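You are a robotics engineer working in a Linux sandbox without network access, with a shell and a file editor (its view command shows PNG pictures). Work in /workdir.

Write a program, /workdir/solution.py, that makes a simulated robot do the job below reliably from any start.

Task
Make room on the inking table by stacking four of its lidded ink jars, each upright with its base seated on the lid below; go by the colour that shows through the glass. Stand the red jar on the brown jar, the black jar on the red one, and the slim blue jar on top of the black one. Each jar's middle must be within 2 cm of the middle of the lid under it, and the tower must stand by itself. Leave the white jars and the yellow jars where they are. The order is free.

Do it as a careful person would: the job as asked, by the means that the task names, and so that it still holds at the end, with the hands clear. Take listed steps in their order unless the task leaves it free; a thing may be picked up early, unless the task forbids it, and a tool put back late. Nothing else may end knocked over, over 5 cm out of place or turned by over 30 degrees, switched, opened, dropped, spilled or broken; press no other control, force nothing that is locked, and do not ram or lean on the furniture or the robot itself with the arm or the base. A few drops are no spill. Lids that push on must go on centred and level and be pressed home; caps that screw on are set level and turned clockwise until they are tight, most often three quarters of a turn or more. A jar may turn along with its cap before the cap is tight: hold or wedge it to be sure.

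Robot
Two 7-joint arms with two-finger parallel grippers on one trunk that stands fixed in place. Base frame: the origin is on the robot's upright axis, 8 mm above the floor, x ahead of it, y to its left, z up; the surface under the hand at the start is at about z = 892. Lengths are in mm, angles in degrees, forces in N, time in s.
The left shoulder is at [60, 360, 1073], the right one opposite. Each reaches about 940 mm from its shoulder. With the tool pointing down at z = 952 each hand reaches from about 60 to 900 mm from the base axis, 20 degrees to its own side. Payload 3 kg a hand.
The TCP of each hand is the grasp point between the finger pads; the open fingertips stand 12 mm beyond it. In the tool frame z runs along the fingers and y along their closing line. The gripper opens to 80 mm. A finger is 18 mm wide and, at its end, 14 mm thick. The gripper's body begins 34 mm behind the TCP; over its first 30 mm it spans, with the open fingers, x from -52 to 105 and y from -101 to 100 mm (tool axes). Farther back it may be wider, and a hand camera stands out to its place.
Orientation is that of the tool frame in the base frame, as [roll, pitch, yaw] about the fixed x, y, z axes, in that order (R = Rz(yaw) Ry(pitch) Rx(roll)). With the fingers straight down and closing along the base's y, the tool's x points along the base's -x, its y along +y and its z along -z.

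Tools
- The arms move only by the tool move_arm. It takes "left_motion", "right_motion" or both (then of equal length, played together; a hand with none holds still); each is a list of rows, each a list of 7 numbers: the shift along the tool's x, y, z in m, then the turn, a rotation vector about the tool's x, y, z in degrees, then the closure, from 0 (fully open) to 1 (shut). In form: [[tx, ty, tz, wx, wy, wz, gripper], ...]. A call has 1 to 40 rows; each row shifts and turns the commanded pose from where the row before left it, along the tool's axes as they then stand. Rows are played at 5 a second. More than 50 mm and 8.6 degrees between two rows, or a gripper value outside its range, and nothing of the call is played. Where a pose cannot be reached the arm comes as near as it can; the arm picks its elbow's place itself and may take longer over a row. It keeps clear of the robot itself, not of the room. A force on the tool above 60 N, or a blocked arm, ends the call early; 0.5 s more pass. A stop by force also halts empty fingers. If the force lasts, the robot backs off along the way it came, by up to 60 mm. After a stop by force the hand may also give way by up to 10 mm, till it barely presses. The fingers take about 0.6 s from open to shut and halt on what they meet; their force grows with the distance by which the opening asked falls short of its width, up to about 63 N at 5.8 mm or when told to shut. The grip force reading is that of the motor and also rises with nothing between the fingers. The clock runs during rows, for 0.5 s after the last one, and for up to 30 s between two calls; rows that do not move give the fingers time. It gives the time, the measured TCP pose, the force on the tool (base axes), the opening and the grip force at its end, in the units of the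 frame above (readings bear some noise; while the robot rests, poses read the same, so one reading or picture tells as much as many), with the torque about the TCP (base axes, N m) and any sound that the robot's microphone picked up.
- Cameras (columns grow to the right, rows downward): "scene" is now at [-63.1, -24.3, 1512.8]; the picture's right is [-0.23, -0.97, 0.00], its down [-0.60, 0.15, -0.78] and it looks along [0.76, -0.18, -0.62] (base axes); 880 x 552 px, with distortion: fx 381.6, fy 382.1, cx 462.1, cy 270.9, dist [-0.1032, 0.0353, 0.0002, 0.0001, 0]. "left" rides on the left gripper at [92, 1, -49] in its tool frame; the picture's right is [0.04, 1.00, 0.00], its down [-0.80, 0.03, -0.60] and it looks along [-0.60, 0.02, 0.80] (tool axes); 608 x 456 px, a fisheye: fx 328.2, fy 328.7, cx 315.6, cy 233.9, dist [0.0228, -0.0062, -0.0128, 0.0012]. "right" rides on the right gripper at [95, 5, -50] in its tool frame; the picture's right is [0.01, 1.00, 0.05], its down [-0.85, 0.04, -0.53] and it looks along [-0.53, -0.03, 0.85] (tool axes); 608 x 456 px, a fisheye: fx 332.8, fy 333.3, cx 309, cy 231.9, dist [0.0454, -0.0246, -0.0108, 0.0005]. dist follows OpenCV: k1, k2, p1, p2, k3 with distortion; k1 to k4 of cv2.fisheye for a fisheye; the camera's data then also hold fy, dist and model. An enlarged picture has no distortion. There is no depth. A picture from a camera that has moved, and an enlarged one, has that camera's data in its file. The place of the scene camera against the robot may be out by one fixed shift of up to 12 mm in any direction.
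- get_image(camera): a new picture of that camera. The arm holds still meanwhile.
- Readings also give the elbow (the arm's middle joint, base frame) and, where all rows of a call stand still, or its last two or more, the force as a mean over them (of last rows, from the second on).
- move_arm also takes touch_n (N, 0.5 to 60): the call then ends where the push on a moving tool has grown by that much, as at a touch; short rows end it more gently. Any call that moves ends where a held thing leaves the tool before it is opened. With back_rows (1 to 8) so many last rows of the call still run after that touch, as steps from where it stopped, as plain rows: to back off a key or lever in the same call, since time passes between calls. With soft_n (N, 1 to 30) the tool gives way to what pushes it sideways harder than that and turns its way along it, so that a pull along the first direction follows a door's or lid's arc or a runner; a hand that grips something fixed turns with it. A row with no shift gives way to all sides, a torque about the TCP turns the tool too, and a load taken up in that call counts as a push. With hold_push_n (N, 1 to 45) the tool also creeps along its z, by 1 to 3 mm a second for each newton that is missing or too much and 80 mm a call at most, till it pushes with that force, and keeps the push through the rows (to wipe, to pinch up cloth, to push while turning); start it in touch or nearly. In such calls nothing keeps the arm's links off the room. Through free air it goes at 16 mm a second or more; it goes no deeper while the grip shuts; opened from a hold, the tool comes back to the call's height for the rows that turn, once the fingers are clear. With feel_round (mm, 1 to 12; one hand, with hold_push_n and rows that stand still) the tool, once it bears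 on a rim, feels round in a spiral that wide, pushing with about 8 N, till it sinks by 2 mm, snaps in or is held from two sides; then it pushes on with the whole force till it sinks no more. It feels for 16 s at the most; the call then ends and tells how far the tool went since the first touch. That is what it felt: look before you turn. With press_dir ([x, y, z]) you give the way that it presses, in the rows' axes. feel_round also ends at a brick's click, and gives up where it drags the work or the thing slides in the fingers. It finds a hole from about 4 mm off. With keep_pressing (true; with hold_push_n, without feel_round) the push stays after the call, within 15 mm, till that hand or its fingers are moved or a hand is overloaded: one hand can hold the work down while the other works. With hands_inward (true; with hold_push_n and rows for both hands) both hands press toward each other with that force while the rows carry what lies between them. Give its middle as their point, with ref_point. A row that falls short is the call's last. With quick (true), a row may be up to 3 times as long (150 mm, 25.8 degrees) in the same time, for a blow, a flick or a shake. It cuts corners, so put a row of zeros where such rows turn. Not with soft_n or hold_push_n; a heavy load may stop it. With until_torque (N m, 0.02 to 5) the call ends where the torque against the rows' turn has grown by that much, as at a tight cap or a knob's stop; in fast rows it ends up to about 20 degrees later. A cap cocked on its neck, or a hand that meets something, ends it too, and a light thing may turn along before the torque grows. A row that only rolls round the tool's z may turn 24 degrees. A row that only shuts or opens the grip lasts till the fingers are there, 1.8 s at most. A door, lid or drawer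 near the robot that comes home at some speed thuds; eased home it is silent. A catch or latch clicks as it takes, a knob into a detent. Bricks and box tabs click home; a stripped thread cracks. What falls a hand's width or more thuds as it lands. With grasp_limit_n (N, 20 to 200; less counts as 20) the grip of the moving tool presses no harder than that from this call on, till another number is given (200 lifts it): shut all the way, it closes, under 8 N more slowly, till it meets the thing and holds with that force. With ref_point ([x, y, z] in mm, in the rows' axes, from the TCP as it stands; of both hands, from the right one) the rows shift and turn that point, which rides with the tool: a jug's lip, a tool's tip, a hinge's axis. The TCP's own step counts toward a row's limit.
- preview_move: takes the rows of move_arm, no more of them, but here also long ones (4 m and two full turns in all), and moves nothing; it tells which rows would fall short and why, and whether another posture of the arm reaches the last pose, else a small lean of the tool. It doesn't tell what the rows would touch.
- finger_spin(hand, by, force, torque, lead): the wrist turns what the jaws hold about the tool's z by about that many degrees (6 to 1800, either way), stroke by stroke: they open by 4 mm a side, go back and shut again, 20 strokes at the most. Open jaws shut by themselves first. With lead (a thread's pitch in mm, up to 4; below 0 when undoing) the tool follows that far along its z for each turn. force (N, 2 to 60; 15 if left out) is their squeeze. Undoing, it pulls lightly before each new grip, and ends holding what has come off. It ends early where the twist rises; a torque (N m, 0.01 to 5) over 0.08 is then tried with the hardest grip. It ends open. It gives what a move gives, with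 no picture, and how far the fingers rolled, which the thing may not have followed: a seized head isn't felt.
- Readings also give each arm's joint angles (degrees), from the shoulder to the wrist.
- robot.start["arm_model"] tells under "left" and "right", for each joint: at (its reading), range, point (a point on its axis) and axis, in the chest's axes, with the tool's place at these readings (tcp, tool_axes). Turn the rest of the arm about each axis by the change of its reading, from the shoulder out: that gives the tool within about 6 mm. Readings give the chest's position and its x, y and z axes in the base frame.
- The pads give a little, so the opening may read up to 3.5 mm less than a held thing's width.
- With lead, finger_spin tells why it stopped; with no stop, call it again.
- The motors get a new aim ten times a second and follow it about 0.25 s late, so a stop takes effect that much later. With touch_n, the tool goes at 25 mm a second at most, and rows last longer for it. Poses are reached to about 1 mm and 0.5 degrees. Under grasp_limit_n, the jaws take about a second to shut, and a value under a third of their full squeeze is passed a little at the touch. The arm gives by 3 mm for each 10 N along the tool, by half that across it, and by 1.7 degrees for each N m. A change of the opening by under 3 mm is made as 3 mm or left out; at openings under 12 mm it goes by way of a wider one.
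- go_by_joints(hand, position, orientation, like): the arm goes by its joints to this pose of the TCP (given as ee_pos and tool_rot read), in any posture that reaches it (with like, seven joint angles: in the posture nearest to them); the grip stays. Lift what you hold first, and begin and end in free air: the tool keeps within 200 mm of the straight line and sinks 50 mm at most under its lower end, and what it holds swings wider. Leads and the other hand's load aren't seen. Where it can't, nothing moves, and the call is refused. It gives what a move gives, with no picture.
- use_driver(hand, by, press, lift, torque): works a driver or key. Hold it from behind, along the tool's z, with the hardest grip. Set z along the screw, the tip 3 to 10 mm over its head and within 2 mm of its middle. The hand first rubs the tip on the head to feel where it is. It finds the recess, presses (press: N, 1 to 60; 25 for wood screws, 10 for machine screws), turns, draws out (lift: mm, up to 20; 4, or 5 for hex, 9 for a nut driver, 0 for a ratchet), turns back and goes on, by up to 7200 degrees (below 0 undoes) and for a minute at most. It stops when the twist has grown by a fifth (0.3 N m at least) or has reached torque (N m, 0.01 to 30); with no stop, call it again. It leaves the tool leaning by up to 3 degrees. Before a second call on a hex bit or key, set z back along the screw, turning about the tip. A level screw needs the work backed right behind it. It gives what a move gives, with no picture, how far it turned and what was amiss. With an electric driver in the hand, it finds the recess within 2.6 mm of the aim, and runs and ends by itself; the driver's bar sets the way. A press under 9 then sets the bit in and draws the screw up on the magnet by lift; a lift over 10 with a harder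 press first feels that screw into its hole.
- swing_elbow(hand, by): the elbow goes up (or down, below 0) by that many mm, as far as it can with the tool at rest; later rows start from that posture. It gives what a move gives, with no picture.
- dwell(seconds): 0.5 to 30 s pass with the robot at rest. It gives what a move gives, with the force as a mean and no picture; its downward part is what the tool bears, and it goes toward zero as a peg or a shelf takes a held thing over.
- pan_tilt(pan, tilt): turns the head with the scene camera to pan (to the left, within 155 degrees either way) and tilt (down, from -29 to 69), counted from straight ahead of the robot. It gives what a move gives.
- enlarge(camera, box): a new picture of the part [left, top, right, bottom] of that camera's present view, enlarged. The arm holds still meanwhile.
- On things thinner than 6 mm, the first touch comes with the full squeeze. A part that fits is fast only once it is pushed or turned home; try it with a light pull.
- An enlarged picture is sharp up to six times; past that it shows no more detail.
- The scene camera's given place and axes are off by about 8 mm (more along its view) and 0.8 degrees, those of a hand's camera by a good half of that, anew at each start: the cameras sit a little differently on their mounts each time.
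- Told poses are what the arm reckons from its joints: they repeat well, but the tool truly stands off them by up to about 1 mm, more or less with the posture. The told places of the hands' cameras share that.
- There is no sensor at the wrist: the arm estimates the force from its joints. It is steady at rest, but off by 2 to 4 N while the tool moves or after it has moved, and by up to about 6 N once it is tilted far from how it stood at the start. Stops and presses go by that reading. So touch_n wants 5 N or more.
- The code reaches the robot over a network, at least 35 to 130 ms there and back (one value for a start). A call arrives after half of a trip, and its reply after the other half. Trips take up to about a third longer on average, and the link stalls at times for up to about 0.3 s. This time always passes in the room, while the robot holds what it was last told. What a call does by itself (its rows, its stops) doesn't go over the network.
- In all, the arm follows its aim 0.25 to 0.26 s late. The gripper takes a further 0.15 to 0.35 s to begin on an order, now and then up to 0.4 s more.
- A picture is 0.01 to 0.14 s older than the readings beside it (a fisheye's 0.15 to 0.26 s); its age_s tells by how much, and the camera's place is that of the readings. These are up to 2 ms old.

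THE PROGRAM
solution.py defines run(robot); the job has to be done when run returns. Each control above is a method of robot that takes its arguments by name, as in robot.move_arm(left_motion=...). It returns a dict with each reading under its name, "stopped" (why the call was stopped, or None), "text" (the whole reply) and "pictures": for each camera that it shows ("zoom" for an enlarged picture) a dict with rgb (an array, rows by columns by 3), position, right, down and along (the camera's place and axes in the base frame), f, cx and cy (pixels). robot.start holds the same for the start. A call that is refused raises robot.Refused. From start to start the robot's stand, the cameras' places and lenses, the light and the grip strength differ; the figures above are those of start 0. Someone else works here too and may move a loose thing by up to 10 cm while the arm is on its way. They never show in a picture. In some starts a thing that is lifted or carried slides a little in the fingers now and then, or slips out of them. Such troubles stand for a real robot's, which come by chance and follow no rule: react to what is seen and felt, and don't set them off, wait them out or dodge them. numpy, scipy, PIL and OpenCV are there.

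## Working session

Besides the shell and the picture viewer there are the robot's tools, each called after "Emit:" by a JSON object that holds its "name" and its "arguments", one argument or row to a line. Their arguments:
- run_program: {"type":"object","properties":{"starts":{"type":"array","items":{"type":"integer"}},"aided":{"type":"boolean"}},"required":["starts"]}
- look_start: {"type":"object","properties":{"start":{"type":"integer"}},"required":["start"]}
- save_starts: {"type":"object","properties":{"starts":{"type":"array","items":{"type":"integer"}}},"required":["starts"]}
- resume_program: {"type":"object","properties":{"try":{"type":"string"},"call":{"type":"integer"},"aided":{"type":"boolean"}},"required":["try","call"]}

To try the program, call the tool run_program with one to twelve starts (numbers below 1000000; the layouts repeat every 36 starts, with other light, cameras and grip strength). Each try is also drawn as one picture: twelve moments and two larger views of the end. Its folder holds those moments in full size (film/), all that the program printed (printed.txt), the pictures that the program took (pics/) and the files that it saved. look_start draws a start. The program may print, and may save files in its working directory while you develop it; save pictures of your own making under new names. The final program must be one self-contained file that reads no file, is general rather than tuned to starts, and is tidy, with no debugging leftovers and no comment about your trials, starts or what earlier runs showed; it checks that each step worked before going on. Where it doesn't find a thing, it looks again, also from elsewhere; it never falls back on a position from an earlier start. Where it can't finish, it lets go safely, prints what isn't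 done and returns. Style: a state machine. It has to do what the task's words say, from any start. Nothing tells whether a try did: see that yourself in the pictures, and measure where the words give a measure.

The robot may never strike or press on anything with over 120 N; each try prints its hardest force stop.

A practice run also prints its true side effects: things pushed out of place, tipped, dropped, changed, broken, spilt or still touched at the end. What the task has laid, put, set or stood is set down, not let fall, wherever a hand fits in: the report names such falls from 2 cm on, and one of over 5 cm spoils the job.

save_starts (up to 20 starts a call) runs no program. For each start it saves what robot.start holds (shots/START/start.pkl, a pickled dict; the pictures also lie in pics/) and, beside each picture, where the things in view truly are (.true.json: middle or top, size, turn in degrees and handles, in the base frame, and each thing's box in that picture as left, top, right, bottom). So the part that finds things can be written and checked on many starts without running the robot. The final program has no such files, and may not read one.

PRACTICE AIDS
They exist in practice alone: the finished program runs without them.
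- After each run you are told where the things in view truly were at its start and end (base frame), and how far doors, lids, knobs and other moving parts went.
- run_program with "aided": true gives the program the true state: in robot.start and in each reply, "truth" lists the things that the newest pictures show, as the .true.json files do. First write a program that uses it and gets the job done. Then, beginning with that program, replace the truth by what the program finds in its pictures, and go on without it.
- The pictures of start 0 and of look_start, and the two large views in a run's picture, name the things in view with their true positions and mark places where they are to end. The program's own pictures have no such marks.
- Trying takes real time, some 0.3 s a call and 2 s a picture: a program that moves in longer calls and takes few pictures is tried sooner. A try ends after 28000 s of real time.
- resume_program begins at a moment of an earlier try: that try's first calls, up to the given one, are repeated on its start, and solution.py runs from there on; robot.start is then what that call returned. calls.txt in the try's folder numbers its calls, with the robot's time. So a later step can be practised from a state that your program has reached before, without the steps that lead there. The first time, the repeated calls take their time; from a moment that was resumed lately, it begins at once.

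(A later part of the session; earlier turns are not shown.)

Emit:
{"name": "run_program", "arguments": {
  "starts": [1001,1004,1007,1010,1013,1016,1019,1022,1025,1028,1031,1034]
}}

```text
start 1001: the program ran to its end; ended at 403 s after 224 calls; force stops 0; side effects: none; picture: runs/028_start1001/film.png
truly, at the start (base frame, mm): ink jar middle [661.0, -22.0, 936.0], turned -14.0 degrees; ink jar middle [692.0, -182.0, 936.0], turned 3.0 degrees; ink jar middle [835.0, -90.0, 939.0], turned 10.0 degrees; ink jar middle [793.0, 31.0, 944.0], turned 12.0 degrees; lid middle [635.0, -343.0, 972.0], turned 8.0 degrees; lid middle [701.0, -390.0, 967.0], turned -27.0 degrees; ink jar middle [635.0, -343.0, 941.0], turned 8.0 degrees; ink jar middle [701.0, -390.0, 939.0], turned -27.0 degrees; lid middle [661.0, -22.0, 962.0], turned -14.0 degrees; degreaser bottle middle [797.0, 193.0, 1053.0], turned -175.0 degrees; lid middle [692.0, -182.0, 962.0], turned 3.0 degrees; lid middle [629.0, -574.0, 952.0], turned 20.0 degrees; lid middle [793.0, 31.0, 977.0], turned 12.0 degrees; ink jar middle [629.0, -574.0, 931.0], turned 20.0 degrees; beige rag middle [782.0, -515.0, 916.0], its own corners [[745.0, -617.0, 908.0], [842.0, -618.0, 909.0], [824.0, -463.0, 914.0], [684.0, -431.0, 910.0]], 73% lying open; lid middle [835.0, -90.0, 967.0], turned 10.0 degrees
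truly, at the end (base frame, mm): ink jar middle [690.0, -182.0, 998.0], turned -44.0 degrees; ink jar middle [692.0, -182.0, 936.0], turned 3.0 degrees; ink jar middle [687.0, -182.0, 1062.0], turned -16.0 degrees; ink jar middle [688.0, -181.0, 1133.0], turned 77.0 degrees; lid middle [688.0, -181.0, 1167.0], turned 77.0 degrees; lid middle [635.0, -343.0, 972.0], turned 8.0 degrees; lid middle [687.0, -182.0, 1090.0], turned -16.0 degrees
truly, parts that move: water spray bottle trigger turns from 0 (shut) to 20 (open) degrees: -0 at the start, -0 to -0 on the way, -0 at the end
CARRY: the right hand fell short of its goal (stopped in row 12 (right hand): the held thing left the tool; the commanded pose is now the measured one)
GRASP: the fingers shut to 57 mm, not to the blue jar's width
Done: the red jar stands on the brown one, 2 mm off its middle.
Done: the black jar stands on the red one, 1 mm off its middle.
Done: the blue jar stands on the black one, 1 mm off its middle.

start 1004: the program ran to its end; ended at 237 s after 129 calls; force stops 0; side effects: none; picture: runs/028_start1004/film.png
truly, at the start (base frame, mm): ink jar middle [641.0, 73.0, 924.0], turned 11.0 degrees; ink jar middle [686.0, -88.0, 924.0], turned -6.0 degrees; ink jar middle [818.0, 22.0, 927.0], turned 4.0 degrees; ink jar middle [747.0, 182.0, 932.0], turned 8.0 degrees; lid middle [659.0, -241.0, 960.0], turned 18.0 degrees; ink jar middle [659.0, -241.0, 929.0], turned 18.0 degrees; lid middle [686.0, -88.0, 950.0], turned -6.0 degrees; alcohol can middle [637.0, 358.0, 990.0], turned -32.0 degrees; lid middle [732.0, -274.0, 955.0], turned -16.0 degrees; screen strip bottle middle [816.0, -170.0, 1030.0], turned 16.0 degrees; ink jar middle [732.0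, -274.0, 927.0], turned -16.0 degrees; lid middle [641.0, 73.0, 950.0], turned 11.0 degrees; lid middle [726.0, 593.0, 1132.0], turned 39.0 degrees; lid middle [747.0, 182.0, 965.0], turned 8.0 degrees; lid middle [695.0, -469.0, 940.0], turned 31.0 degrees; ink jar middle [695.0, -469.0, 919.0], turned 31.0 degrees
truly, at the end (base frame, mm): ink jar middle [688.0, -88.0, 986.0], turned -19.0 degrees; ink jar middle [686.0, -88.0, 924.0], turned -6.0 degrees; ink jar middle [687.0, -87.0, 1050.0], turned -26.0 degrees; ink jar middle [688.0, -86.0, 1121.0], turned -82.0 degrees; alcohol can middle [637.0, 358.0, 990.0], turned -32.0 degrees; lid middle [726.0, 593.0, 1132.0], turned 39.0 degrees
truly, parts that move: water spray bottle trigger turns from 0 (shut) to 20 (open) degrees: -0 at the start, -0 to -0 on the way, -0 at the end
Done: the red jar stands on the brown one, 2 mm off its middle.
Done: the black jar stands on the red one, 3 mm off its middle.
Done: the blue jar stands on the black one, 2 mm off its middle.

start 1007: the program ran to its end; ended at 220 s after 128 calls; force stops 0; side effects: none; picture: runs/028_start1007/film.png
truly, at the start (base frame, mm): ink jar middle [667.0, 79.0, 932.0], turned 7.0 degrees; ink jar middle [692.0, -74.0, 932.0], turned 8.0 degrees; ink jar middle [854.0, 24.0, 935.0], turned 17.0 degrees; ink jar middle [764.0, 168.0, 940.0], turned 8.0 degrees; lid middle [684.0, -248.0, 968.0], turned 18.0 degrees; ink jar middle [684.0, -248.0, 937.0], turned 18.0 degrees; lid middle [742.0, 593.0, 1118.0], turned -12.0 degrees; lid middle [692.0, -74.0, 958.0], turned 8.0 degrees; lid middle [757.0, -281.0, 963.0], turned -16.0 degrees; lid middle [764.0, 168.0, 973.0], turned 8.0 degrees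; ink jar middle [757.0, -281.0, 935.0], turned -16.0 degrees; drawing ink bottle middle [742.0, 593.0, 1013.0], turned -12.0 degrees; lid middle [667.0, 79.0, 958.0], turned 7.0 degrees; lid middle [719.0, -475.0, 948.0], turned 31.0 degrees; ink jar middle [719.0, -475.0, 927.0], turned 31.0 degrees
truly, at the end (base frame, mm): ink jar middle [693.0, -73.0, 994.0], turned 7.0 degrees; ink jar middle [692.0, -74.0, 932.0], turned 8.0 degrees; ink jar middle [694.0, -74.0, 1058.0], turned 17.0 degrees; ink jar middle [693.0, -75.0, 1129.0], turned 8.0 degrees; lid middle [742.0, 593.0, 1118.0], turned -12.0 degrees
truly, parts that move: water spray bottle trigger turns from 0 (shut) to 20 (open) degrees: -0 at the start, -0 to -0 on the way, -0 at the end
Done: the red jar stands on the brown one, 2 mm off its middle.
Done: the black jar stands on the red one, 1 mm off its middle.
Done: the blue jar stands on the black one, 2 mm off its middle.

start 1010: the program ran to its end; ended at 430 s after 233 calls; force stops 0; side effects: none; picture: runs/028_start1010/film.png
truly, at the start (base frame, mm): ink jar middle [661.0, 42.0, 920.0], turned 11.0 degrees; ink jar middle [683.0, -127.0, 920.0], turned -18.0 degrees; ink jar middle [814.0, 13.0, 923.0], turned 26.0 degrees; ink jar middle [763.0, 124.0, 928.0], turned 18.0 degrees; lid middle [671.0, -275.0, 956.0], turned 19.0 degrees; ink jar middle [671.0, -275.0, 925.0], turned 19.0 degrees; lid middle [745.0, -308.0, 951.0], turned -15.0 degrees; lid middle [683.0, -127.0, 946.0], turned -18.0 degrees; ink jar middle [745.0, -308.0, 923.0], turned -15.0 degrees; lid middle [709.0, -502.0, 936.0], turned 32.0 degrees; ink jar middle [709.0, -502.0, 915.0], turned 32.0 degrees; lid middle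 [661.0, 42.0, 946.0], turned 11.0 degrees; lid middle [763.0, 124.0, 961.0], turned 18.0 degrees; beige rag middle [848.0, -415.0, 900.0], its own corners [[832.0, -523.0, 892.0], [927.0, -505.0, 893.0], [879.0, -356.0, 898.0], [736.0, -352.0, 894.0]], 73% lying open; lid middle [814.0, 13.0, 951.0], turned 26.0 degrees; lid middle [720.0, 560.0, 1104.0], turned 39.0 degrees
truly, at the end (base frame, mm): ink jar middle [683.0, -127.0, 982.0], turned -67.0 degrees; ink jar middle [683.0, -127.0, 920.0], turned -18.0 degrees; ink jar middle [680.0, -127.0, 1046.0], turned 23.0 degrees; ink jar middle [680.0, -125.0, 1117.0], turned 22.0 degrees; lid middle [720.0, 560.0, 1104.0], turned 39.0 degrees; lid middle [680.0, -125.0, 1151.0], turned 22.0 degrees
truly, parts that move: water spray bottle trigger turns from 0 (shut) to 20 (open) degrees: -0 at the start, -0 to -0 on the way, -0 at the end
CARRY: the right hand fell short of its goal (stopped in row 4 (right hand): the held thing left the tool; the commanded pose is now the measured one)
Done: the red jar stands on the brown one, 2 mm off its middle.
Done: the black jar stands on the red one, 1 mm off its middle.
Done: the blue jar stands on the black one, 3 mm off its middle.

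start 1013: the program ran to its end; ended at 216 s after 128 calls; force stops 0; side effects: none; picture: runs/028_start1013/film.png
truly, at the start (base frame, mm): ink jar middle [646.0, -103.0, 929.0], turned 8.0 degrees; ink jar middle [660.0, -265.0, 929.0], turned -8.0 degrees; ink jar middle [830.0, -167.0, 931.0], turned -3.0 degrees; ink jar middle [775.0, -33.0, 936.0], turned -8.0 degrees; hard ground bottle middle [621.0, 90.0, 970.0], turned -44.0 degrees; lid middle [610.0, -415.0, 965.0], turned 6.0 degrees; lid middle [660.0, -265.0, 955.0], turned -8.0 degrees; ink jar middle [610.0, -415.0, 934.0], turned 6.0 degrees; lid middle [675.0, -463.0, 960.0], turned -28.0 degrees; lid middle [646.0, -103.0, 955.0], turned 8.0 degrees; ink jar middle [675.0, -463.0, 931.0], turned -28.0 degrees; lid middle [775.0, -33.0, 970.0], turned -8.0 degrees; lid middle [830.0, -167.0, 960.0], turned -3.0 degrees; water spray bottle trigger middle [873.0, -540.0, 1080.0], turned to -0.0 degrees (shut 0.0, open 20.0); lid middle [597.0, -645.0, 945.0], turned 19.0 degrees; water spray bottle middle [881.0, -511.0, 1012.0], turned 76.0 degrees
truly, at the end (base frame, mm): ink jar middle [659.0, -265.0, 990.0], turned -7.0 degrees; ink jar middle [660.0, -265.0, 929.0], turned -8.0 degrees; ink jar middle [659.0, -264.0, 1054.0], turned -33.0 degrees; ink jar middle [656.0, -263.0, 1126.0], turned -9.0 degrees; lid middle [656.0, -263.0, 1159.0], turned -9.0 degrees; lid middle [659.0, -264.0, 1083.0], turned -33.0 degrees; lid middle [610.0, -415.0, 965.0], turned 6.0 degrees; lid middle [659.0, -265.0, 1016.0], turned -7.0 degrees; ink jar middle [610.0, -415.0, 934.0], turned 6.0 degrees
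truly, parts that move: water spray bottle trigger turns from 0 (shut) to 20 (open) degrees: -0 at the start, -0 to -0 on the way, -0 at the end
Done: the red jar stands on the brown one, 1 mm off its middle.
Done: the black jar stands on the red one, 1 mm off its middle.
Done: the blue jar stands on the black one, 2 mm off its middle.

start 1016: the program ran to its end; ended at 274 s after 159 calls; force stops 0; side effects: none; picture: runs/028_start1016/film.png
truly, at the start (base frame, mm): ink jar middle [633.0, 14.0, 937.0], turned 20.0 degrees; ink jar middle [667.0, -127.0, 937.0], turned 12.0 degrees; ink jar middle [810.0, -9.0, 939.0], turned -14.0 degrees; ink jar middle [750.0, 103.0, 944.0], turned 17.0 degrees; lid middle [750.0, 103.0, 978.0], turned 17.0 degrees; lid middle [633.0, 14.0, 963.0], turned 20.0 degrees; alcohol can middle [768.0, 304.0, 1002.0], turned 42.0 degrees; lid middle [667.0, -127.0, 963.0], turned 12.0 degrees; lid middle [649.0, -296.0, 973.0], turned 18.0 degrees; ink jar middle [649.0, -296.0, 942.0], turned 18.0 degrees; lid middle [722.0, -330.0, 968.0], turned -17.0 degrees; lid middle [711.0, 535.0, 1122.0], turned -49.0 degrees; lid middle [810.0, -9.0, 968.0], turned -14.0 degrees; ink jar middle [722.0, -330.0, 939.0], turned -17.0 degrees; drawing ink bottle middle [711.0, 535.0, 1017.0], turned -49.0 degrees
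truly, at the end (base frame, mm): ink jar middle [666.0, -127.0, 998.0], turned 24.0 degrees; ink jar middle [667.0, -127.0, 937.0], turned 12.0 degrees; ink jar middle [667.0, -127.0, 1062.0], turned -13.0 degrees; ink jar middle [668.0, -125.0, 1134.0], turned 20.0 degrees; lid middle [711.0, 535.0, 1122.0], turned -49.0 degrees; lid middle [668.0, -125.0, 1167.0], turned 20.0 degrees; lid middle [649.0, -296.0, 973.0], turned 18.0 degrees; lid middle [667.0, -127.0, 1091.0], turned -13.0 degrees
truly, parts that move: water spray bottle trigger turns from 0 (shut) to 20 (open) degrees: -0 at the start, -0 to -0 on the way, -0 at the end
CARRY: the black jar has slipped
Done: the red jar stands on the brown one, 1 mm off its middle.
Done: the black jar stands on the red one, 0 mm off its middle.
Done: the blue jar stands on the black one, 3 mm off its middle.

start 1019: the program ran to its end; ended at 204 s after 128 calls; force stops 0; side effects: none; picture: runs/028_start1019/film.png
truly, at the start (base frame, mm): ink jar middle [682.0, -21.0, 934.0], turned 6.0 degrees; ink jar middle [685.0, -184.0, 934.0], turned -14.0 degrees; ink jar middle [831.0, -70.0, 936.0], turned 2.0 degrees; ink jar middle [807.0, 66.0, 941.0], turned -8.0 degrees; fine grit bottle middle [605.0, 146.0, 970.0], turned 50.0 degrees; lid middle [682.0, -21.0, 960.0], turned 6.0 degrees; lid middle [685.0, -184.0, 960.0], turned -14.0 degrees; lid middle [656.0, -331.0, 970.0], turned 12.0 degrees; lid middle [807.0, 66.0, 975.0], turned -8.0 degrees; ink jar middle [656.0, -331.0, 939.0], turned 12.0 degrees; lid middle [725.0, -372.0, 965.0], turned -23.0 degrees; lid middle [831.0, -70.0, 965.0], turned 2.0 degrees; ink jar middle [725.0, -372.0, 936.0], turned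 -23.0 degrees; lid middle [827.0, 482.0, 1140.0], turned 57.0 degrees
truly, at the end (base frame, mm): ink jar middle [683.0, -184.0, 995.0], turned 51.0 degrees; ink jar middle [686.0, -184.0, 934.0], turned -14.0 degrees; ink jar middle [684.0, -185.0, 1059.0], turned -43.0 degrees; ink jar middle [684.0, -184.0, 1131.0], turned -8.0 degrees; lid middle [684.0, -184.0, 1164.0], turned -8.0 degrees; lid middle [684.0, -185.0, 1088.0], turned -43.0 degrees; lid middle [656.0, -331.0, 970.0], turned 12.0 degrees
truly, parts that move: water spray bottle trigger turns from 0 (shut) to 20 (open) degrees: -0 at the start, -0 to -0 on the way, -0 at the end
Done: the red jar stands on the brown one, 1 mm off its middle.
Done: the black jar stands on the red one, 0 mm off its middle.
Done: the blue jar stands on the black one, 2 mm off its middle.

start 1022: the program ran to its end; ended at 220 s after 128 calls; force stops 0; side effects: none; picture: runs/028_start1022/film.png
truly, at the start (base frame, mm): ink jar middle [607.0, 2.0, 920.0], turned -12.0 degrees; ink jar middle [616.0, -168.0, 920.0], turned -23.0 degrees; ink jar middle [765.0, -74.0, 923.0], turned -9.0 degrees; ink jar middle [721.0, 70.0, 928.0], turned 4.0 degrees; water spray bottle trigger middle [838.0, -347.0, 1072.0], turned to -0.0 degrees (shut 0.0, open 20.0); lid middle [591.0, -332.0, 956.0], turned 12.0 degrees; foil roll middle [555.0, 219.0, 951.0], turned 108.0 degrees; lid middle [661.0, -373.0, 951.0], turned -22.0 degrees; lid middle [616.0, -168.0, 946.0], turned -23.0 degrees; ink jar middle [591.0, -332.0, 925.0], turned 12.0 degrees; ink jar middle [661.0, -373.0, 923.0], turned -22.0 degrees; lid middle [721.0, 70.0, 961.0], turned 4.0 degrees; lid middle [607.0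, 2.0, 946.0], turned -12.0 degrees; water spray bottle middle [862.0, -328.0, 1004.0], turned 38.0 degrees; lid middle [746.0, 497.0, 1103.0], turned 37.0 degrees; lid middle [765.0, -74.0, 951.0], turned -9.0 degrees
truly, at the end (base frame, mm): ink jar middle [616.0, -168.0, 982.0], turned -42.0 degrees; ink jar middle [616.0, -168.0, 920.0], turned -23.0 degrees; ink jar middle [616.0, -170.0, 1046.0], turned -9.0 degrees; ink jar middle [614.0, -172.0, 1117.0], turned 4.0 degrees; lid middle [613.0, -173.0, 1151.0], turned 4.0 degrees; lid middle [616.0, -170.0, 1074.0], turned -9.0 degrees; lid middle [591.0, -332.0, 956.0], turned 12.0 degrees; lid middle [746.0, 497.0, 1103.0], turned 37.0 degrees; foil roll middle [555.0, 219.0, 951.0], turned 108.0 degrees; lid middle [616.0, -168.0, 1008.0], turned -42.0 degrees; lid middle [661.0, -373.0, 951.0], turned -22.0 degrees; ink jar middle [591.0, -332.0, 925.0], turned 12.0 degrees
truly, parts that move: water spray bottle trigger turns from 0 (shut) to 20 (open) degrees: -0 at the start, -0 to -0 on the way, -0 at the end
Done: the red jar stands on the brown one, 1 mm off its middle.
Done: the black jar stands on the red one, 3 mm off its middle.
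Done: the blue jar stands on the black one, 2 mm off its middle.

start 1025: the program ran to its end; ended at 224 s after 128 calls; force stops 0; side effects: none; picture: runs/028_start1025/film.png
truly, at the start (base frame, mm): ink jar middle [619.0, -37.0, 929.0], turned -15.0 degrees; ink jar middle [630.0, -191.0, 929.0], turned -1.0 degrees; ink jar middle [782.0, -113.0, 932.0], turned -4.0 degrees; ink jar middle [736.0, 39.0, 937.0], turned 5.0 degrees; lid middle [579.0, -350.0, 965.0], turned 8.0 degrees; lid middle [630.0, -191.0, 955.0], turned -1.0 degrees; lid middle [619.0, -37.0, 955.0], turned -15.0 degrees; ink jar middle [579.0, -350.0, 934.0], turned 8.0 degrees; lid middle [736.0, 39.0, 970.0], turned 5.0 degrees; lid middle [646.0, -396.0, 960.0], turned -26.0 degrees; ink jar middle [646.0, -396.0, 932.0], turned -26.0 degrees; lid middle [782.0, -113.0, 960.0], turned -4.0 degrees; foil roll middle [803.0, -316.0, 960.0], turned 13.0 degrees
truly, at the end (base frame, mm): ink jar middle [630.0, -192.0, 991.0], turned -30.0 degrees; ink jar middle [630.0, -191.0, 929.0], turned -1.0 degrees; ink jar middle [629.0, -191.0, 1055.0], turned -4.0 degrees; ink jar middle [628.0, -192.0, 1126.0], turned 5.0 degrees; lid middle [628.0, -192.0, 1160.0], turned 5.0 degrees; lid middle [629.0, -191.0, 1083.0], turned -4.0 degrees; lid middle [579.0, -350.0, 965.0], turned 8.0 degrees; lid middle [782.0, 462.0, 1132.0], turned 53.0 degrees; lid middle [630.0, -192.0, 1017.0], turned -30.0 degrees; lid middle [646.0, -396.0, 960.0], turned -26.0 degrees; ink jar middle [579.0, -350.0, 934.0], turned 8.0 degrees; lid middle [575.0, -581.0, 945.0], turned 21.0 degrees
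truly, parts that move: water spray bottle trigger turns from 0 (shut) to 20 (open) degrees: -0 at the start, -0 to -0 on the way, -0 at the end
Done: the red jar stands on the brown one, 1 mm off its middle.
Done: the black jar stands on the red one, 1 mm off its middle.
Done: the blue jar stands on the black one, 1 mm off its middle.

start 1028: the program ran to its end; ended at 217 s after 128 calls; force stops 0; side effects: none; picture: runs/028_start1028/film.png
truly, at the start (base frame, mm): ink jar middle [662.0, -43.0, 926.0], turned -5.0 degrees; ink jar middle [656.0, -198.0, 926.0], turned -26.0 degrees; ink jar middle [812.0, -134.0, 928.0], turned 5.0 degrees; ink jar middle [772.0, 26.0, 933.0], turned 13.0 degrees; lid middle [608.0, -367.0, 962.0], turned 7.0 degrees; lid middle [656.0, -198.0, 952.0], turned -26.0 degrees; ink jar middle [608.0, -367.0, 931.0], turned 7.0 degrees; lid middle [673.0, -414.0, 957.0], turned -27.0 degrees; soft ground bottle middle [799.0, 234.0, 967.0], turned 41.0 degrees; lid middle [772.0, 26.0, 967.0], turned 13.0 degrees; lid middle [662.0, -43.0, 952.0], turned -5.0 degrees; ink jar middle [673.0, -414.0, 928.0], turned -27.0 degrees; lid middle [833.0, 446.0, 1122.0], turned -53.0 degrees; water spray bottle trigger middle [856.0, -337.0, 1077.0], turned to -0.0 degrees (shut 0.0, open 20.0); lid middle [812.0, -134.0, 957.0], turned 5.0 degrees; drawing ink bottle middle [833.0, 446.0, 1011.0], turned -53.0 degrees
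truly, at the end (base frame, mm): ink jar middle [657.0, -196.0, 987.0], turned -35.0 degrees; ink jar middle [656.0, -198.0, 926.0], turned -26.0 degrees; ink jar middle [656.0, -195.0, 1051.0], turned 5.0 degrees; ink jar middle [655.0, -195.0, 1123.0], turned 14.0 degrees; lid middle [655.0, -195.0, 1156.0], turned 14.0 degrees; lid middle [656.0, -195.0, 1080.0], turned 5.0 degrees; lid middle [608.0, -367.0, 962.0], turned 7.0 degrees; lid middle [657.0, -196.0, 1013.0], turned -35.0 degrees; ink jar middle [608.0, -367.0, 931.0], turned 7.0 degrees
truly, parts that move: water spray bottle trigger turns from 0 (shut) to 20 (open) degrees: -0 at the start, -0 to -0 on the way, -0 at the end
Done: the red jar stands on the brown one, 2 mm off its middle.
Done: the black jar stands on the red one, 1 mm off its middle.
Done: the blue jar stands on the black one, 2 mm off its middle.

start 1031: the program ran to its end; ended at 207 s after 128 calls; force stops 0; side effects: none; picture: runs/028_start1031/film.png
truly, at the start (base frame, mm): ink jar middle [622.0, -10.0, 929.0], turned -16.0 degrees; ink jar middle [626.0, -155.0, 929.0], turned -11.0 degrees; ink jar middle [770.0, -63.0, 932.0], turned 1.0 degrees; ink jar middle [732.0, 85.0, 937.0], turned -8.0 degrees; lid middle [600.0, -319.0, 965.0], turned 13.0 degrees; lid middle [626.0, -155.0, 955.0], turned -11.0 degrees; tack reducer bottle middle [689.0, 253.0, 1020.0], turned 110.0 degrees; ink jar middle [600.0, -319.0, 934.0], turned 13.0 degrees; lid middle [670.0, -359.0, 960.0], turned -22.0 degrees; ink jar middle [670.0, -359.0, 932.0], turned -22.0 degrees; water spray bottle trigger middle [834.0, -324.0, 1080.0], turned to -0.0 degrees (shut 0.0, open 20.0); lid middle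 [622.0, -10.0, 955.0], turned -16.0 degrees; lid middle [732.0, 85.0, 970.0], turned -8.0 degrees; lid middle [745.0, 495.0, 1112.0], turned 43.0 degrees; lid middle [770.0, -63.0, 960.0], turned 1.0 degrees; lid middle [613.0, -549.0, 945.0], turned 25.0 degrees
truly, at the end (base frame, mm): ink jar middle [626.0, -155.0, 991.0], turned -16.0 degrees; ink jar middle [626.0, -155.0, 929.0], turned -11.0 degrees; ink jar middle [625.0, -154.0, 1055.0], turned 0.0 degrees; ink jar middle [625.0, -154.0, 1126.0], turned -8.0 degrees; lid middle [625.0, -154.0, 1160.0], turned -8.0 degrees; lid middle [625.0, -154.0, 1083.0], turned 0.0 degrees; lid middle [600.0, -319.0, 965.0], turned 13.0 degrees; lid middle [745.0, 495.0, 1112.0], turned 43.0 degrees; ink jar middle [600.0, -319.0, 934.0], turned 13.0 degrees; lid middle [626.0, -155.0, 1017.0], turned -16.0 degrees; lid middle [670.0, -359.0, 960.0], turned -22.0 degrees
truly, parts that move: water spray bottle trigger turns from 0 (shut) to 20 (open) degrees: -0 at the start, -0 to -0 on the way, -0 at the end
Done: the red jar stands on the brown one, 1 mm off its middle.
Done: the black jar stands on the red one, 1 mm off its middle.
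Done: the blue jar stands on the black one, 1 mm off its middle.

start 1034: the program ran to its end; ended at 220 s after 128 calls; force stops 0; side effects: none; picture: runs/028_start1034/film.png
truly, at the start (base frame, mm): ink jar middle [639.0, -44.0, 929.0], turned -21.0 degrees; ink jar middle [650.0, -197.0, 929.0], turned -2.0 degrees; ink jar middle [805.0, -105.0, 932.0], turned 0.0 degrees; ink jar middle [760.0, 29.0, 937.0], turned -22.0 degrees; lid middle [595.0, -349.0, 965.0], turned 7.0 degrees; lid middle [760.0, 29.0, 970.0], turned -22.0 degrees; lid middle [639.0, -44.0, 955.0], turned -21.0 degrees; lid middle [660.0, -396.0, 960.0], turned -27.0 degrees; ink jar middle [595.0, -349.0, 934.0], turned 7.0 degrees; lid middle [650.0, -197.0, 955.0], turned -2.0 degrees; ink jar middle [660.0, -396.0, 932.0], turned -27.0 degrees; lid middle [825.0, 450.0, 1129.0], turned 28.0 degrees; drawing ink bottle middle [825.0, 450.0, 1017.0], turned 28.0 degrees; water spray bottle trigger middle [882.0, -334.0, 1080.0], turned to -0.0 degrees (shut 0.0, open 20.0); lid middle [805.0, -105.0, 960.0], turned 0.0 degrees; lid middle [587.0, -579.0, 945.0], turned 20.0 degrees
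truly, at the end (base frame, mm): ink jar middle [650.0, -197.0, 991.0], turned -21.0 degrees; ink jar middle [650.0, -197.0, 929.0], turned -2.0 degrees; ink jar middle [650.0, -199.0, 1055.0], turned 0.0 degrees; ink jar middle [652.0, -198.0, 1126.0], turned -22.0 degrees; lid middle [652.0, -198.0, 1159.0], turned -22.0 degrees; lid middle [650.0, -199.0, 1083.0], turned 0.0 degrees; lid middle [595.0, -349.0, 965.0], turned 7.0 degrees; lid middle [650.0, -197.0, 1017.0], turned -21.0 degrees; ink jar middle [595.0, -349.0, 934.0], turned 7.0 degrees; lid middle [660.0, -396.0, 960.0], turned -27.0 degrees
truly, parts that move: water spray bottle trigger turns from 0 (shut) to 20 (open) degrees: -0 at the start, -0 to -0 on the way, -0 at the end
Done: the red jar stands on the brown one, 1 mm off its middle.
Done: the black jar stands on the red one, 2 mm off its middle.
Done: the blue jar stands on the black one, 4 mm off its middle.
```

```bash
cd /workdir && md5sum solution.py && wc -l solution.py && ls -d runs/028_* && for s in 1001 1010 1016; do echo "== $s"; ls runs/028_start$s; cat runs/028_start$s/printed.txt; done
```

```text
b315b0c0bf811b8b559f140e65c3e953  solution.py
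1236 solution.py
runs/028_start1001
runs/028_start1004
runs/028_start1007
runs/028_start1010
runs/028_start1013
runs/028_start1016
runs/028_start1019
runs/028_start1022
runs/028_start1025
runs/028_start1028
runs/028_start1031
runs/028_start1034
== 1001
calls.txt
film
film.png
pics
printed.txt
solution.py
CARRY: the right hand fell short of its goal (stopped in row 12 (right hand): the held thing left the tool; the commanded pose is now the measured one)
GRASP: the fingers shut to 57 mm, not to the blue jar's width
Done: the red jar stands on the brown one, 2 mm off its middle.
Done: the black jar stands on the red one, 1 mm off its middle.
Done: the blue jar stands on the black one, 1 mm off its middle.
== 1010
calls.txt
film
film.png
pics
printed.txt
solution.py
CARRY: the right hand fell short of its goal (stopped in row 4 (right hand): the held thing left the tool; the commanded pose is now the measured one)
Done: the red jar stands on the brown one, 2 mm off its middle.
Done: the black jar stands on the red one, 1 mm off its middle.
Done: the blue jar stands on the black one, 3 mm off its middle.
== 1016
calls.txt
film
film.png
pics
printed.txt
solution.py
CARRY: the black jar has slipped
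Done: the red jar stands on the brown one, 1 mm off its middle.
Done: the black jar stands on the red one, 0 mm off its middle.
Done: the blue jar stands on the black one, 3 mm off its middle.
```

```bash
cd /workdir && for d in runs/028_*; do echo "== $d"; tail -n 4 $d/printed.txt; grep -il thud $d/*.txt; done
```

```text
== runs/028_start1001
GRASP: the fingers shut to 57 mm, not to the blue jar's width
Done: the red jar stands on the brown one, 2 mm off its middle.
Done: the black jar stands on the red one, 1 mm off its middle.
Done: the blue jar stands on the black one, 1 mm off its middle.
== runs/028_start1004
Done: the red jar stands on the brown one, 2 mm off its middle.
Done: the black jar stands on the red one, 3 mm off its middle.
Done: the blue jar stands on the black one, 2 mm off its middle.
== runs/028_start1007
Done: the red jar stands on the brown one, 2 mm off its middle.
Done: the black jar stands on the red one, 1 mm off its middle.
Done: the blue jar stands on the black one, 2 mm off its middle.
== runs/028_start1010
CARRY: the right hand fell short of its goal (stopped in row 4 (right hand): the held thing left the tool; the commanded pose is now the measured one)
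Done: the red jar stands on the brown one, 2 mm off its middle.
Done: the black jar stands on the red one, 1 mm off its middle.
Done: the blue jar stands on the black one, 3 mm off its middle.
== runs/028_start1013
Done: the red jar stands on the brown one, 1 mm off its middle.
Done: the black jar stands on the red one, 1 mm off its middle.
Done: the blue jar stands on the black one, 2 mm off its middle.
== runs/028_start1016
CARRY: the black jar has slipped
Done: the red jar stands on the brown one, 1 mm off its middle.
Done: the black jar stands on the red one, 0 mm off its middle.
Done: the blue jar stands on the black one, 3 mm off its middle.
== runs/028_start1019
Done: the red jar stands on the brown one, 1 mm off its middle.
Done: the black jar stands on the red one, 0 mm off its middle.
Done: the blue jar stands on the black one, 2 mm off its middle.
== runs/028_start1022
Done: the red jar stands on the brown one, 1 mm off its middle.
Done: the black jar stands on the red one, 3 mm off its middle.
Done: the blue jar stands on the black one, 2 mm off its middle.
== runs/028_start1025
Done: the red jar stands on the brown one, 1 mm off its middle.
Done: the black jar stands on the red one, 1 mm off its middle.
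Done: the blue jar stands on the black one, 1 mm off its middle.
== runs/028_start1028
Done: the red jar stands on the brown one, 2 mm off its middle.
Done: the black jar stands on the red one, 1 mm off its middle.
Done: the blue jar stands on the black one, 2 mm off its middle.
== runs/028_start1031
Done: the red jar stands on the brown one, 1 mm off its middle.
Done: the black jar stands on the red one, 1 mm off its middle.
Done: the blue jar stands on the black one, 1 mm off its middle.
== runs/028_start1034
Done: the red jar stands on the brown one, 1 mm off its middle.
Done: the black jar stands on the red one, 2 mm off its middle.
Done: the blue jar stands on the black one, 4 mm off its middle.
```

View /workdir/runs/028_start1001/film.png

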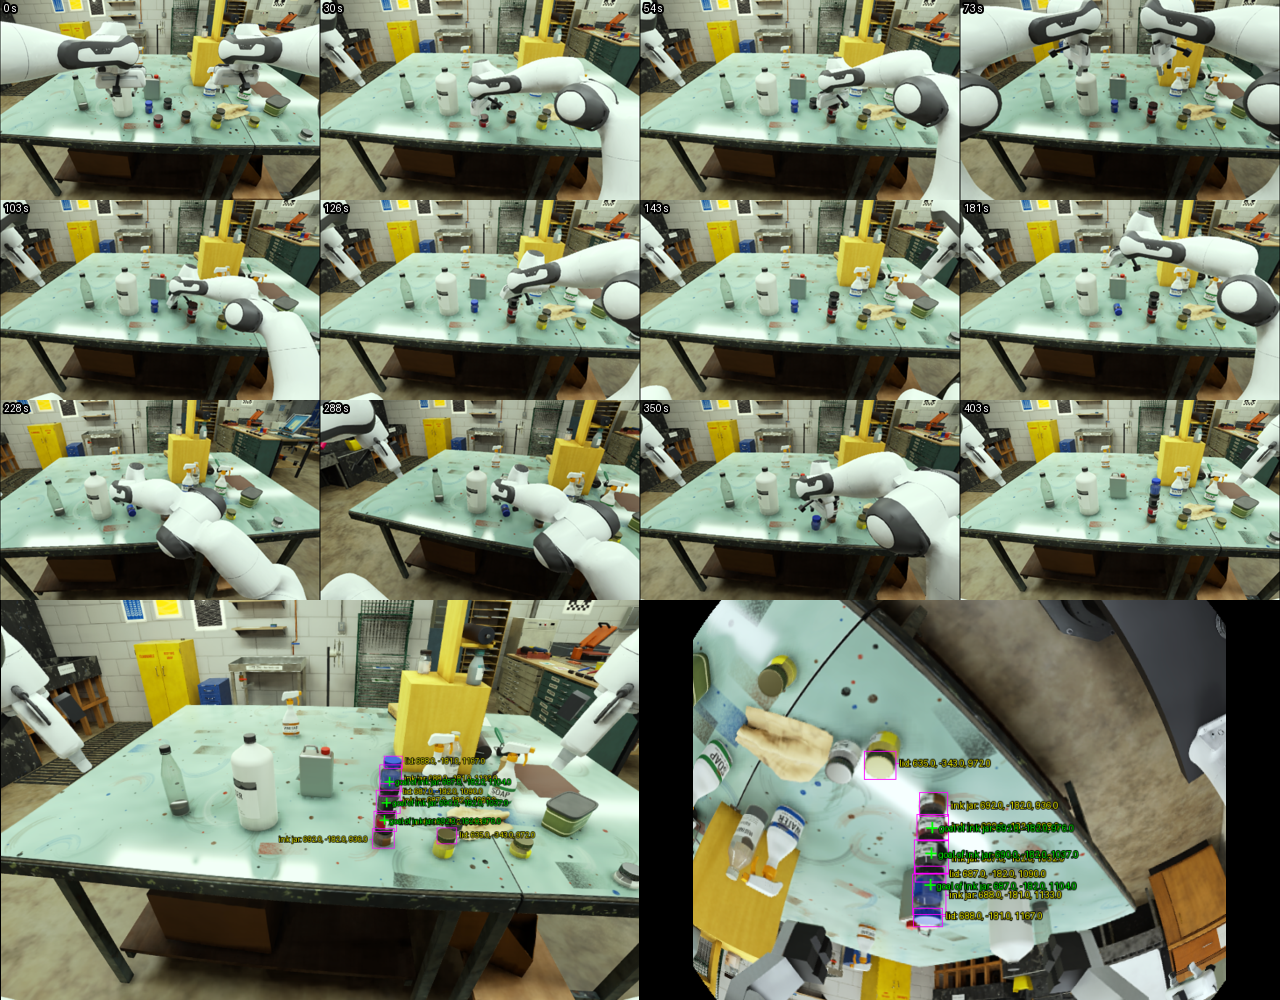

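View /workdir/runs/028_start1010/film.png

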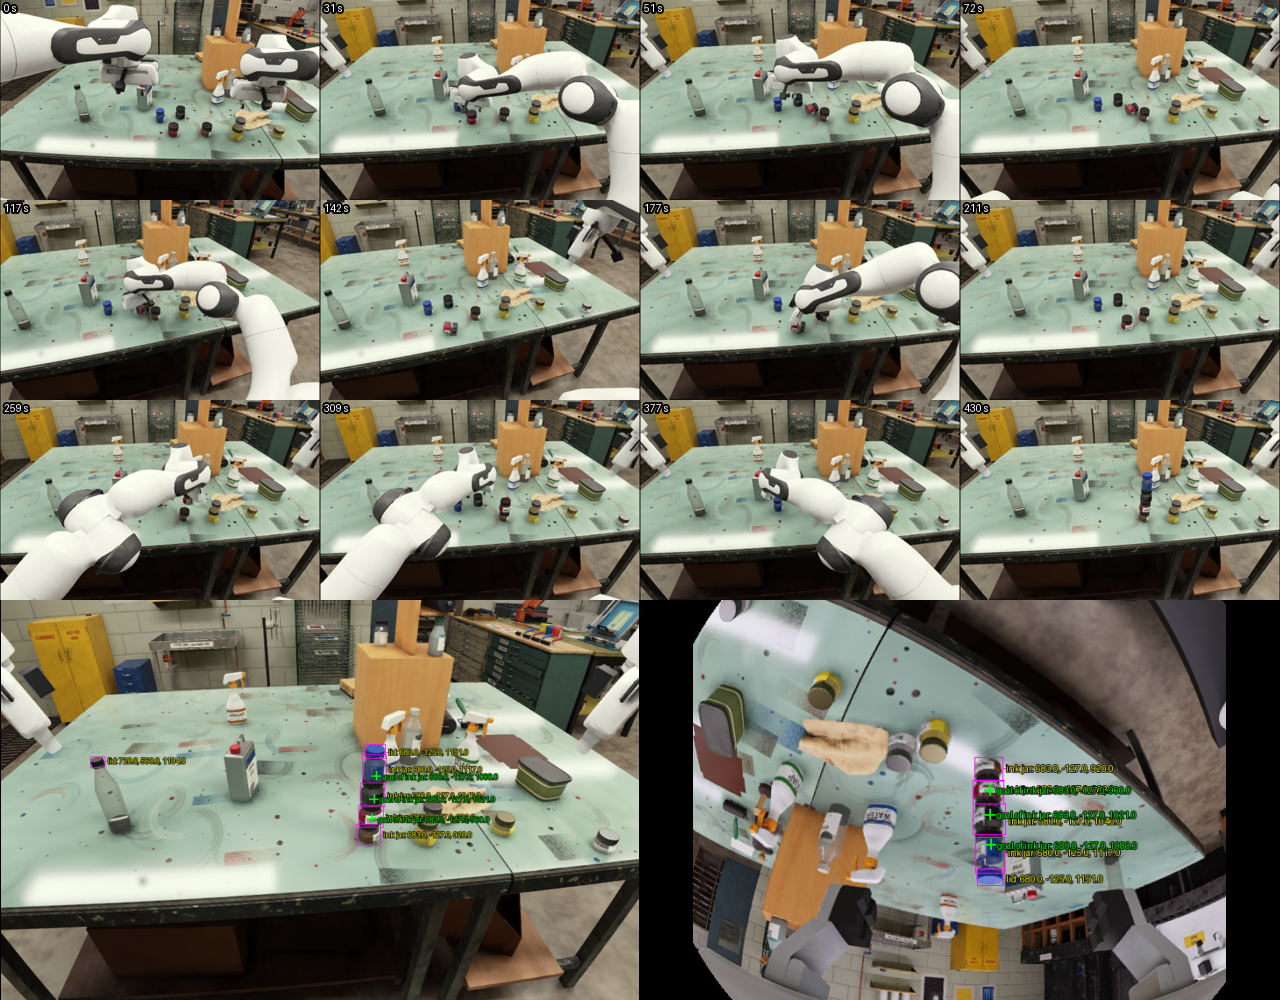

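View /workdir/runs/028_start1016/film.png

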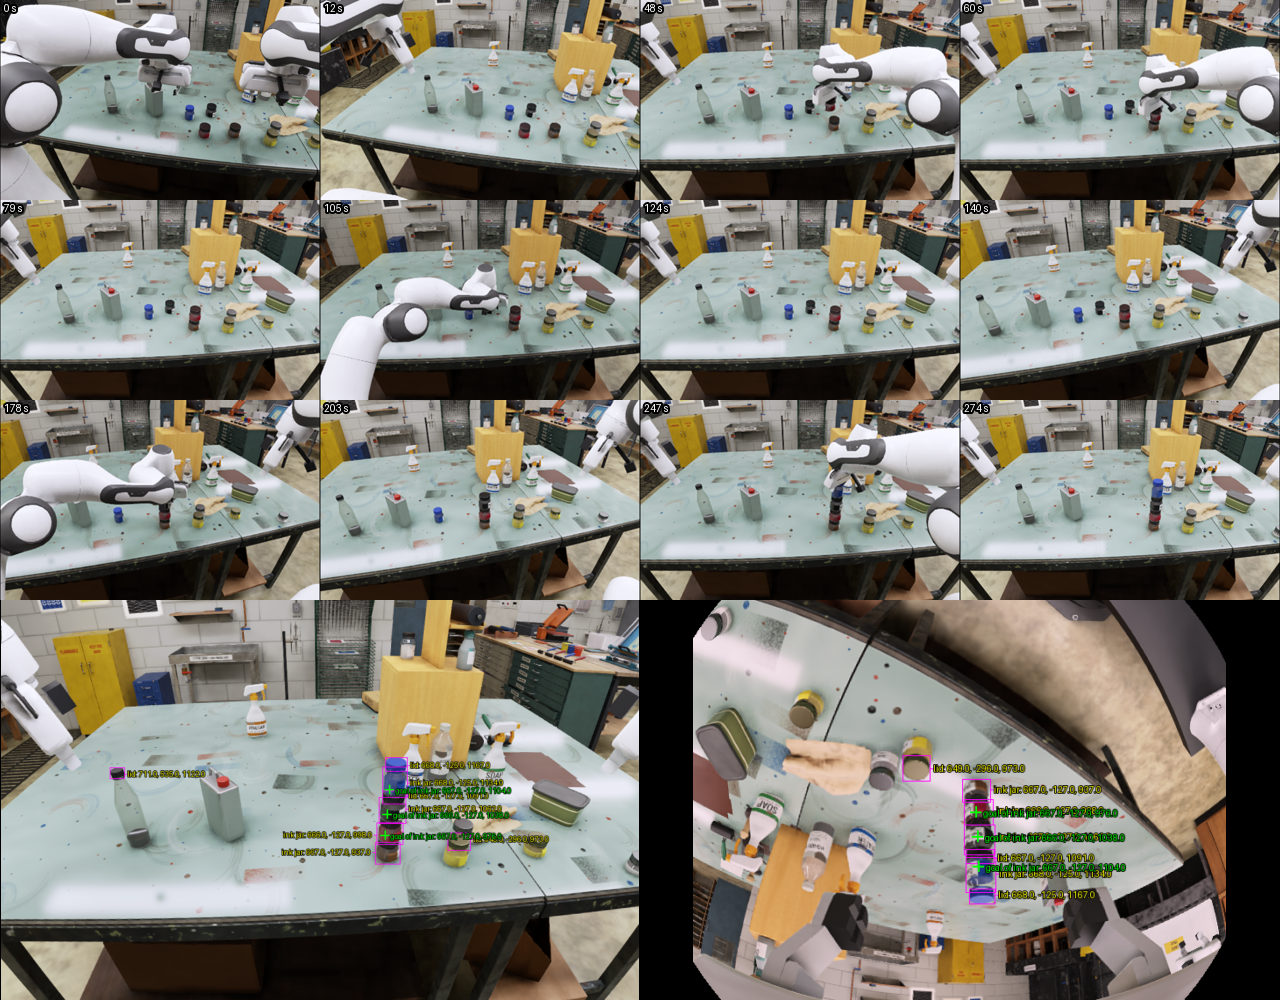

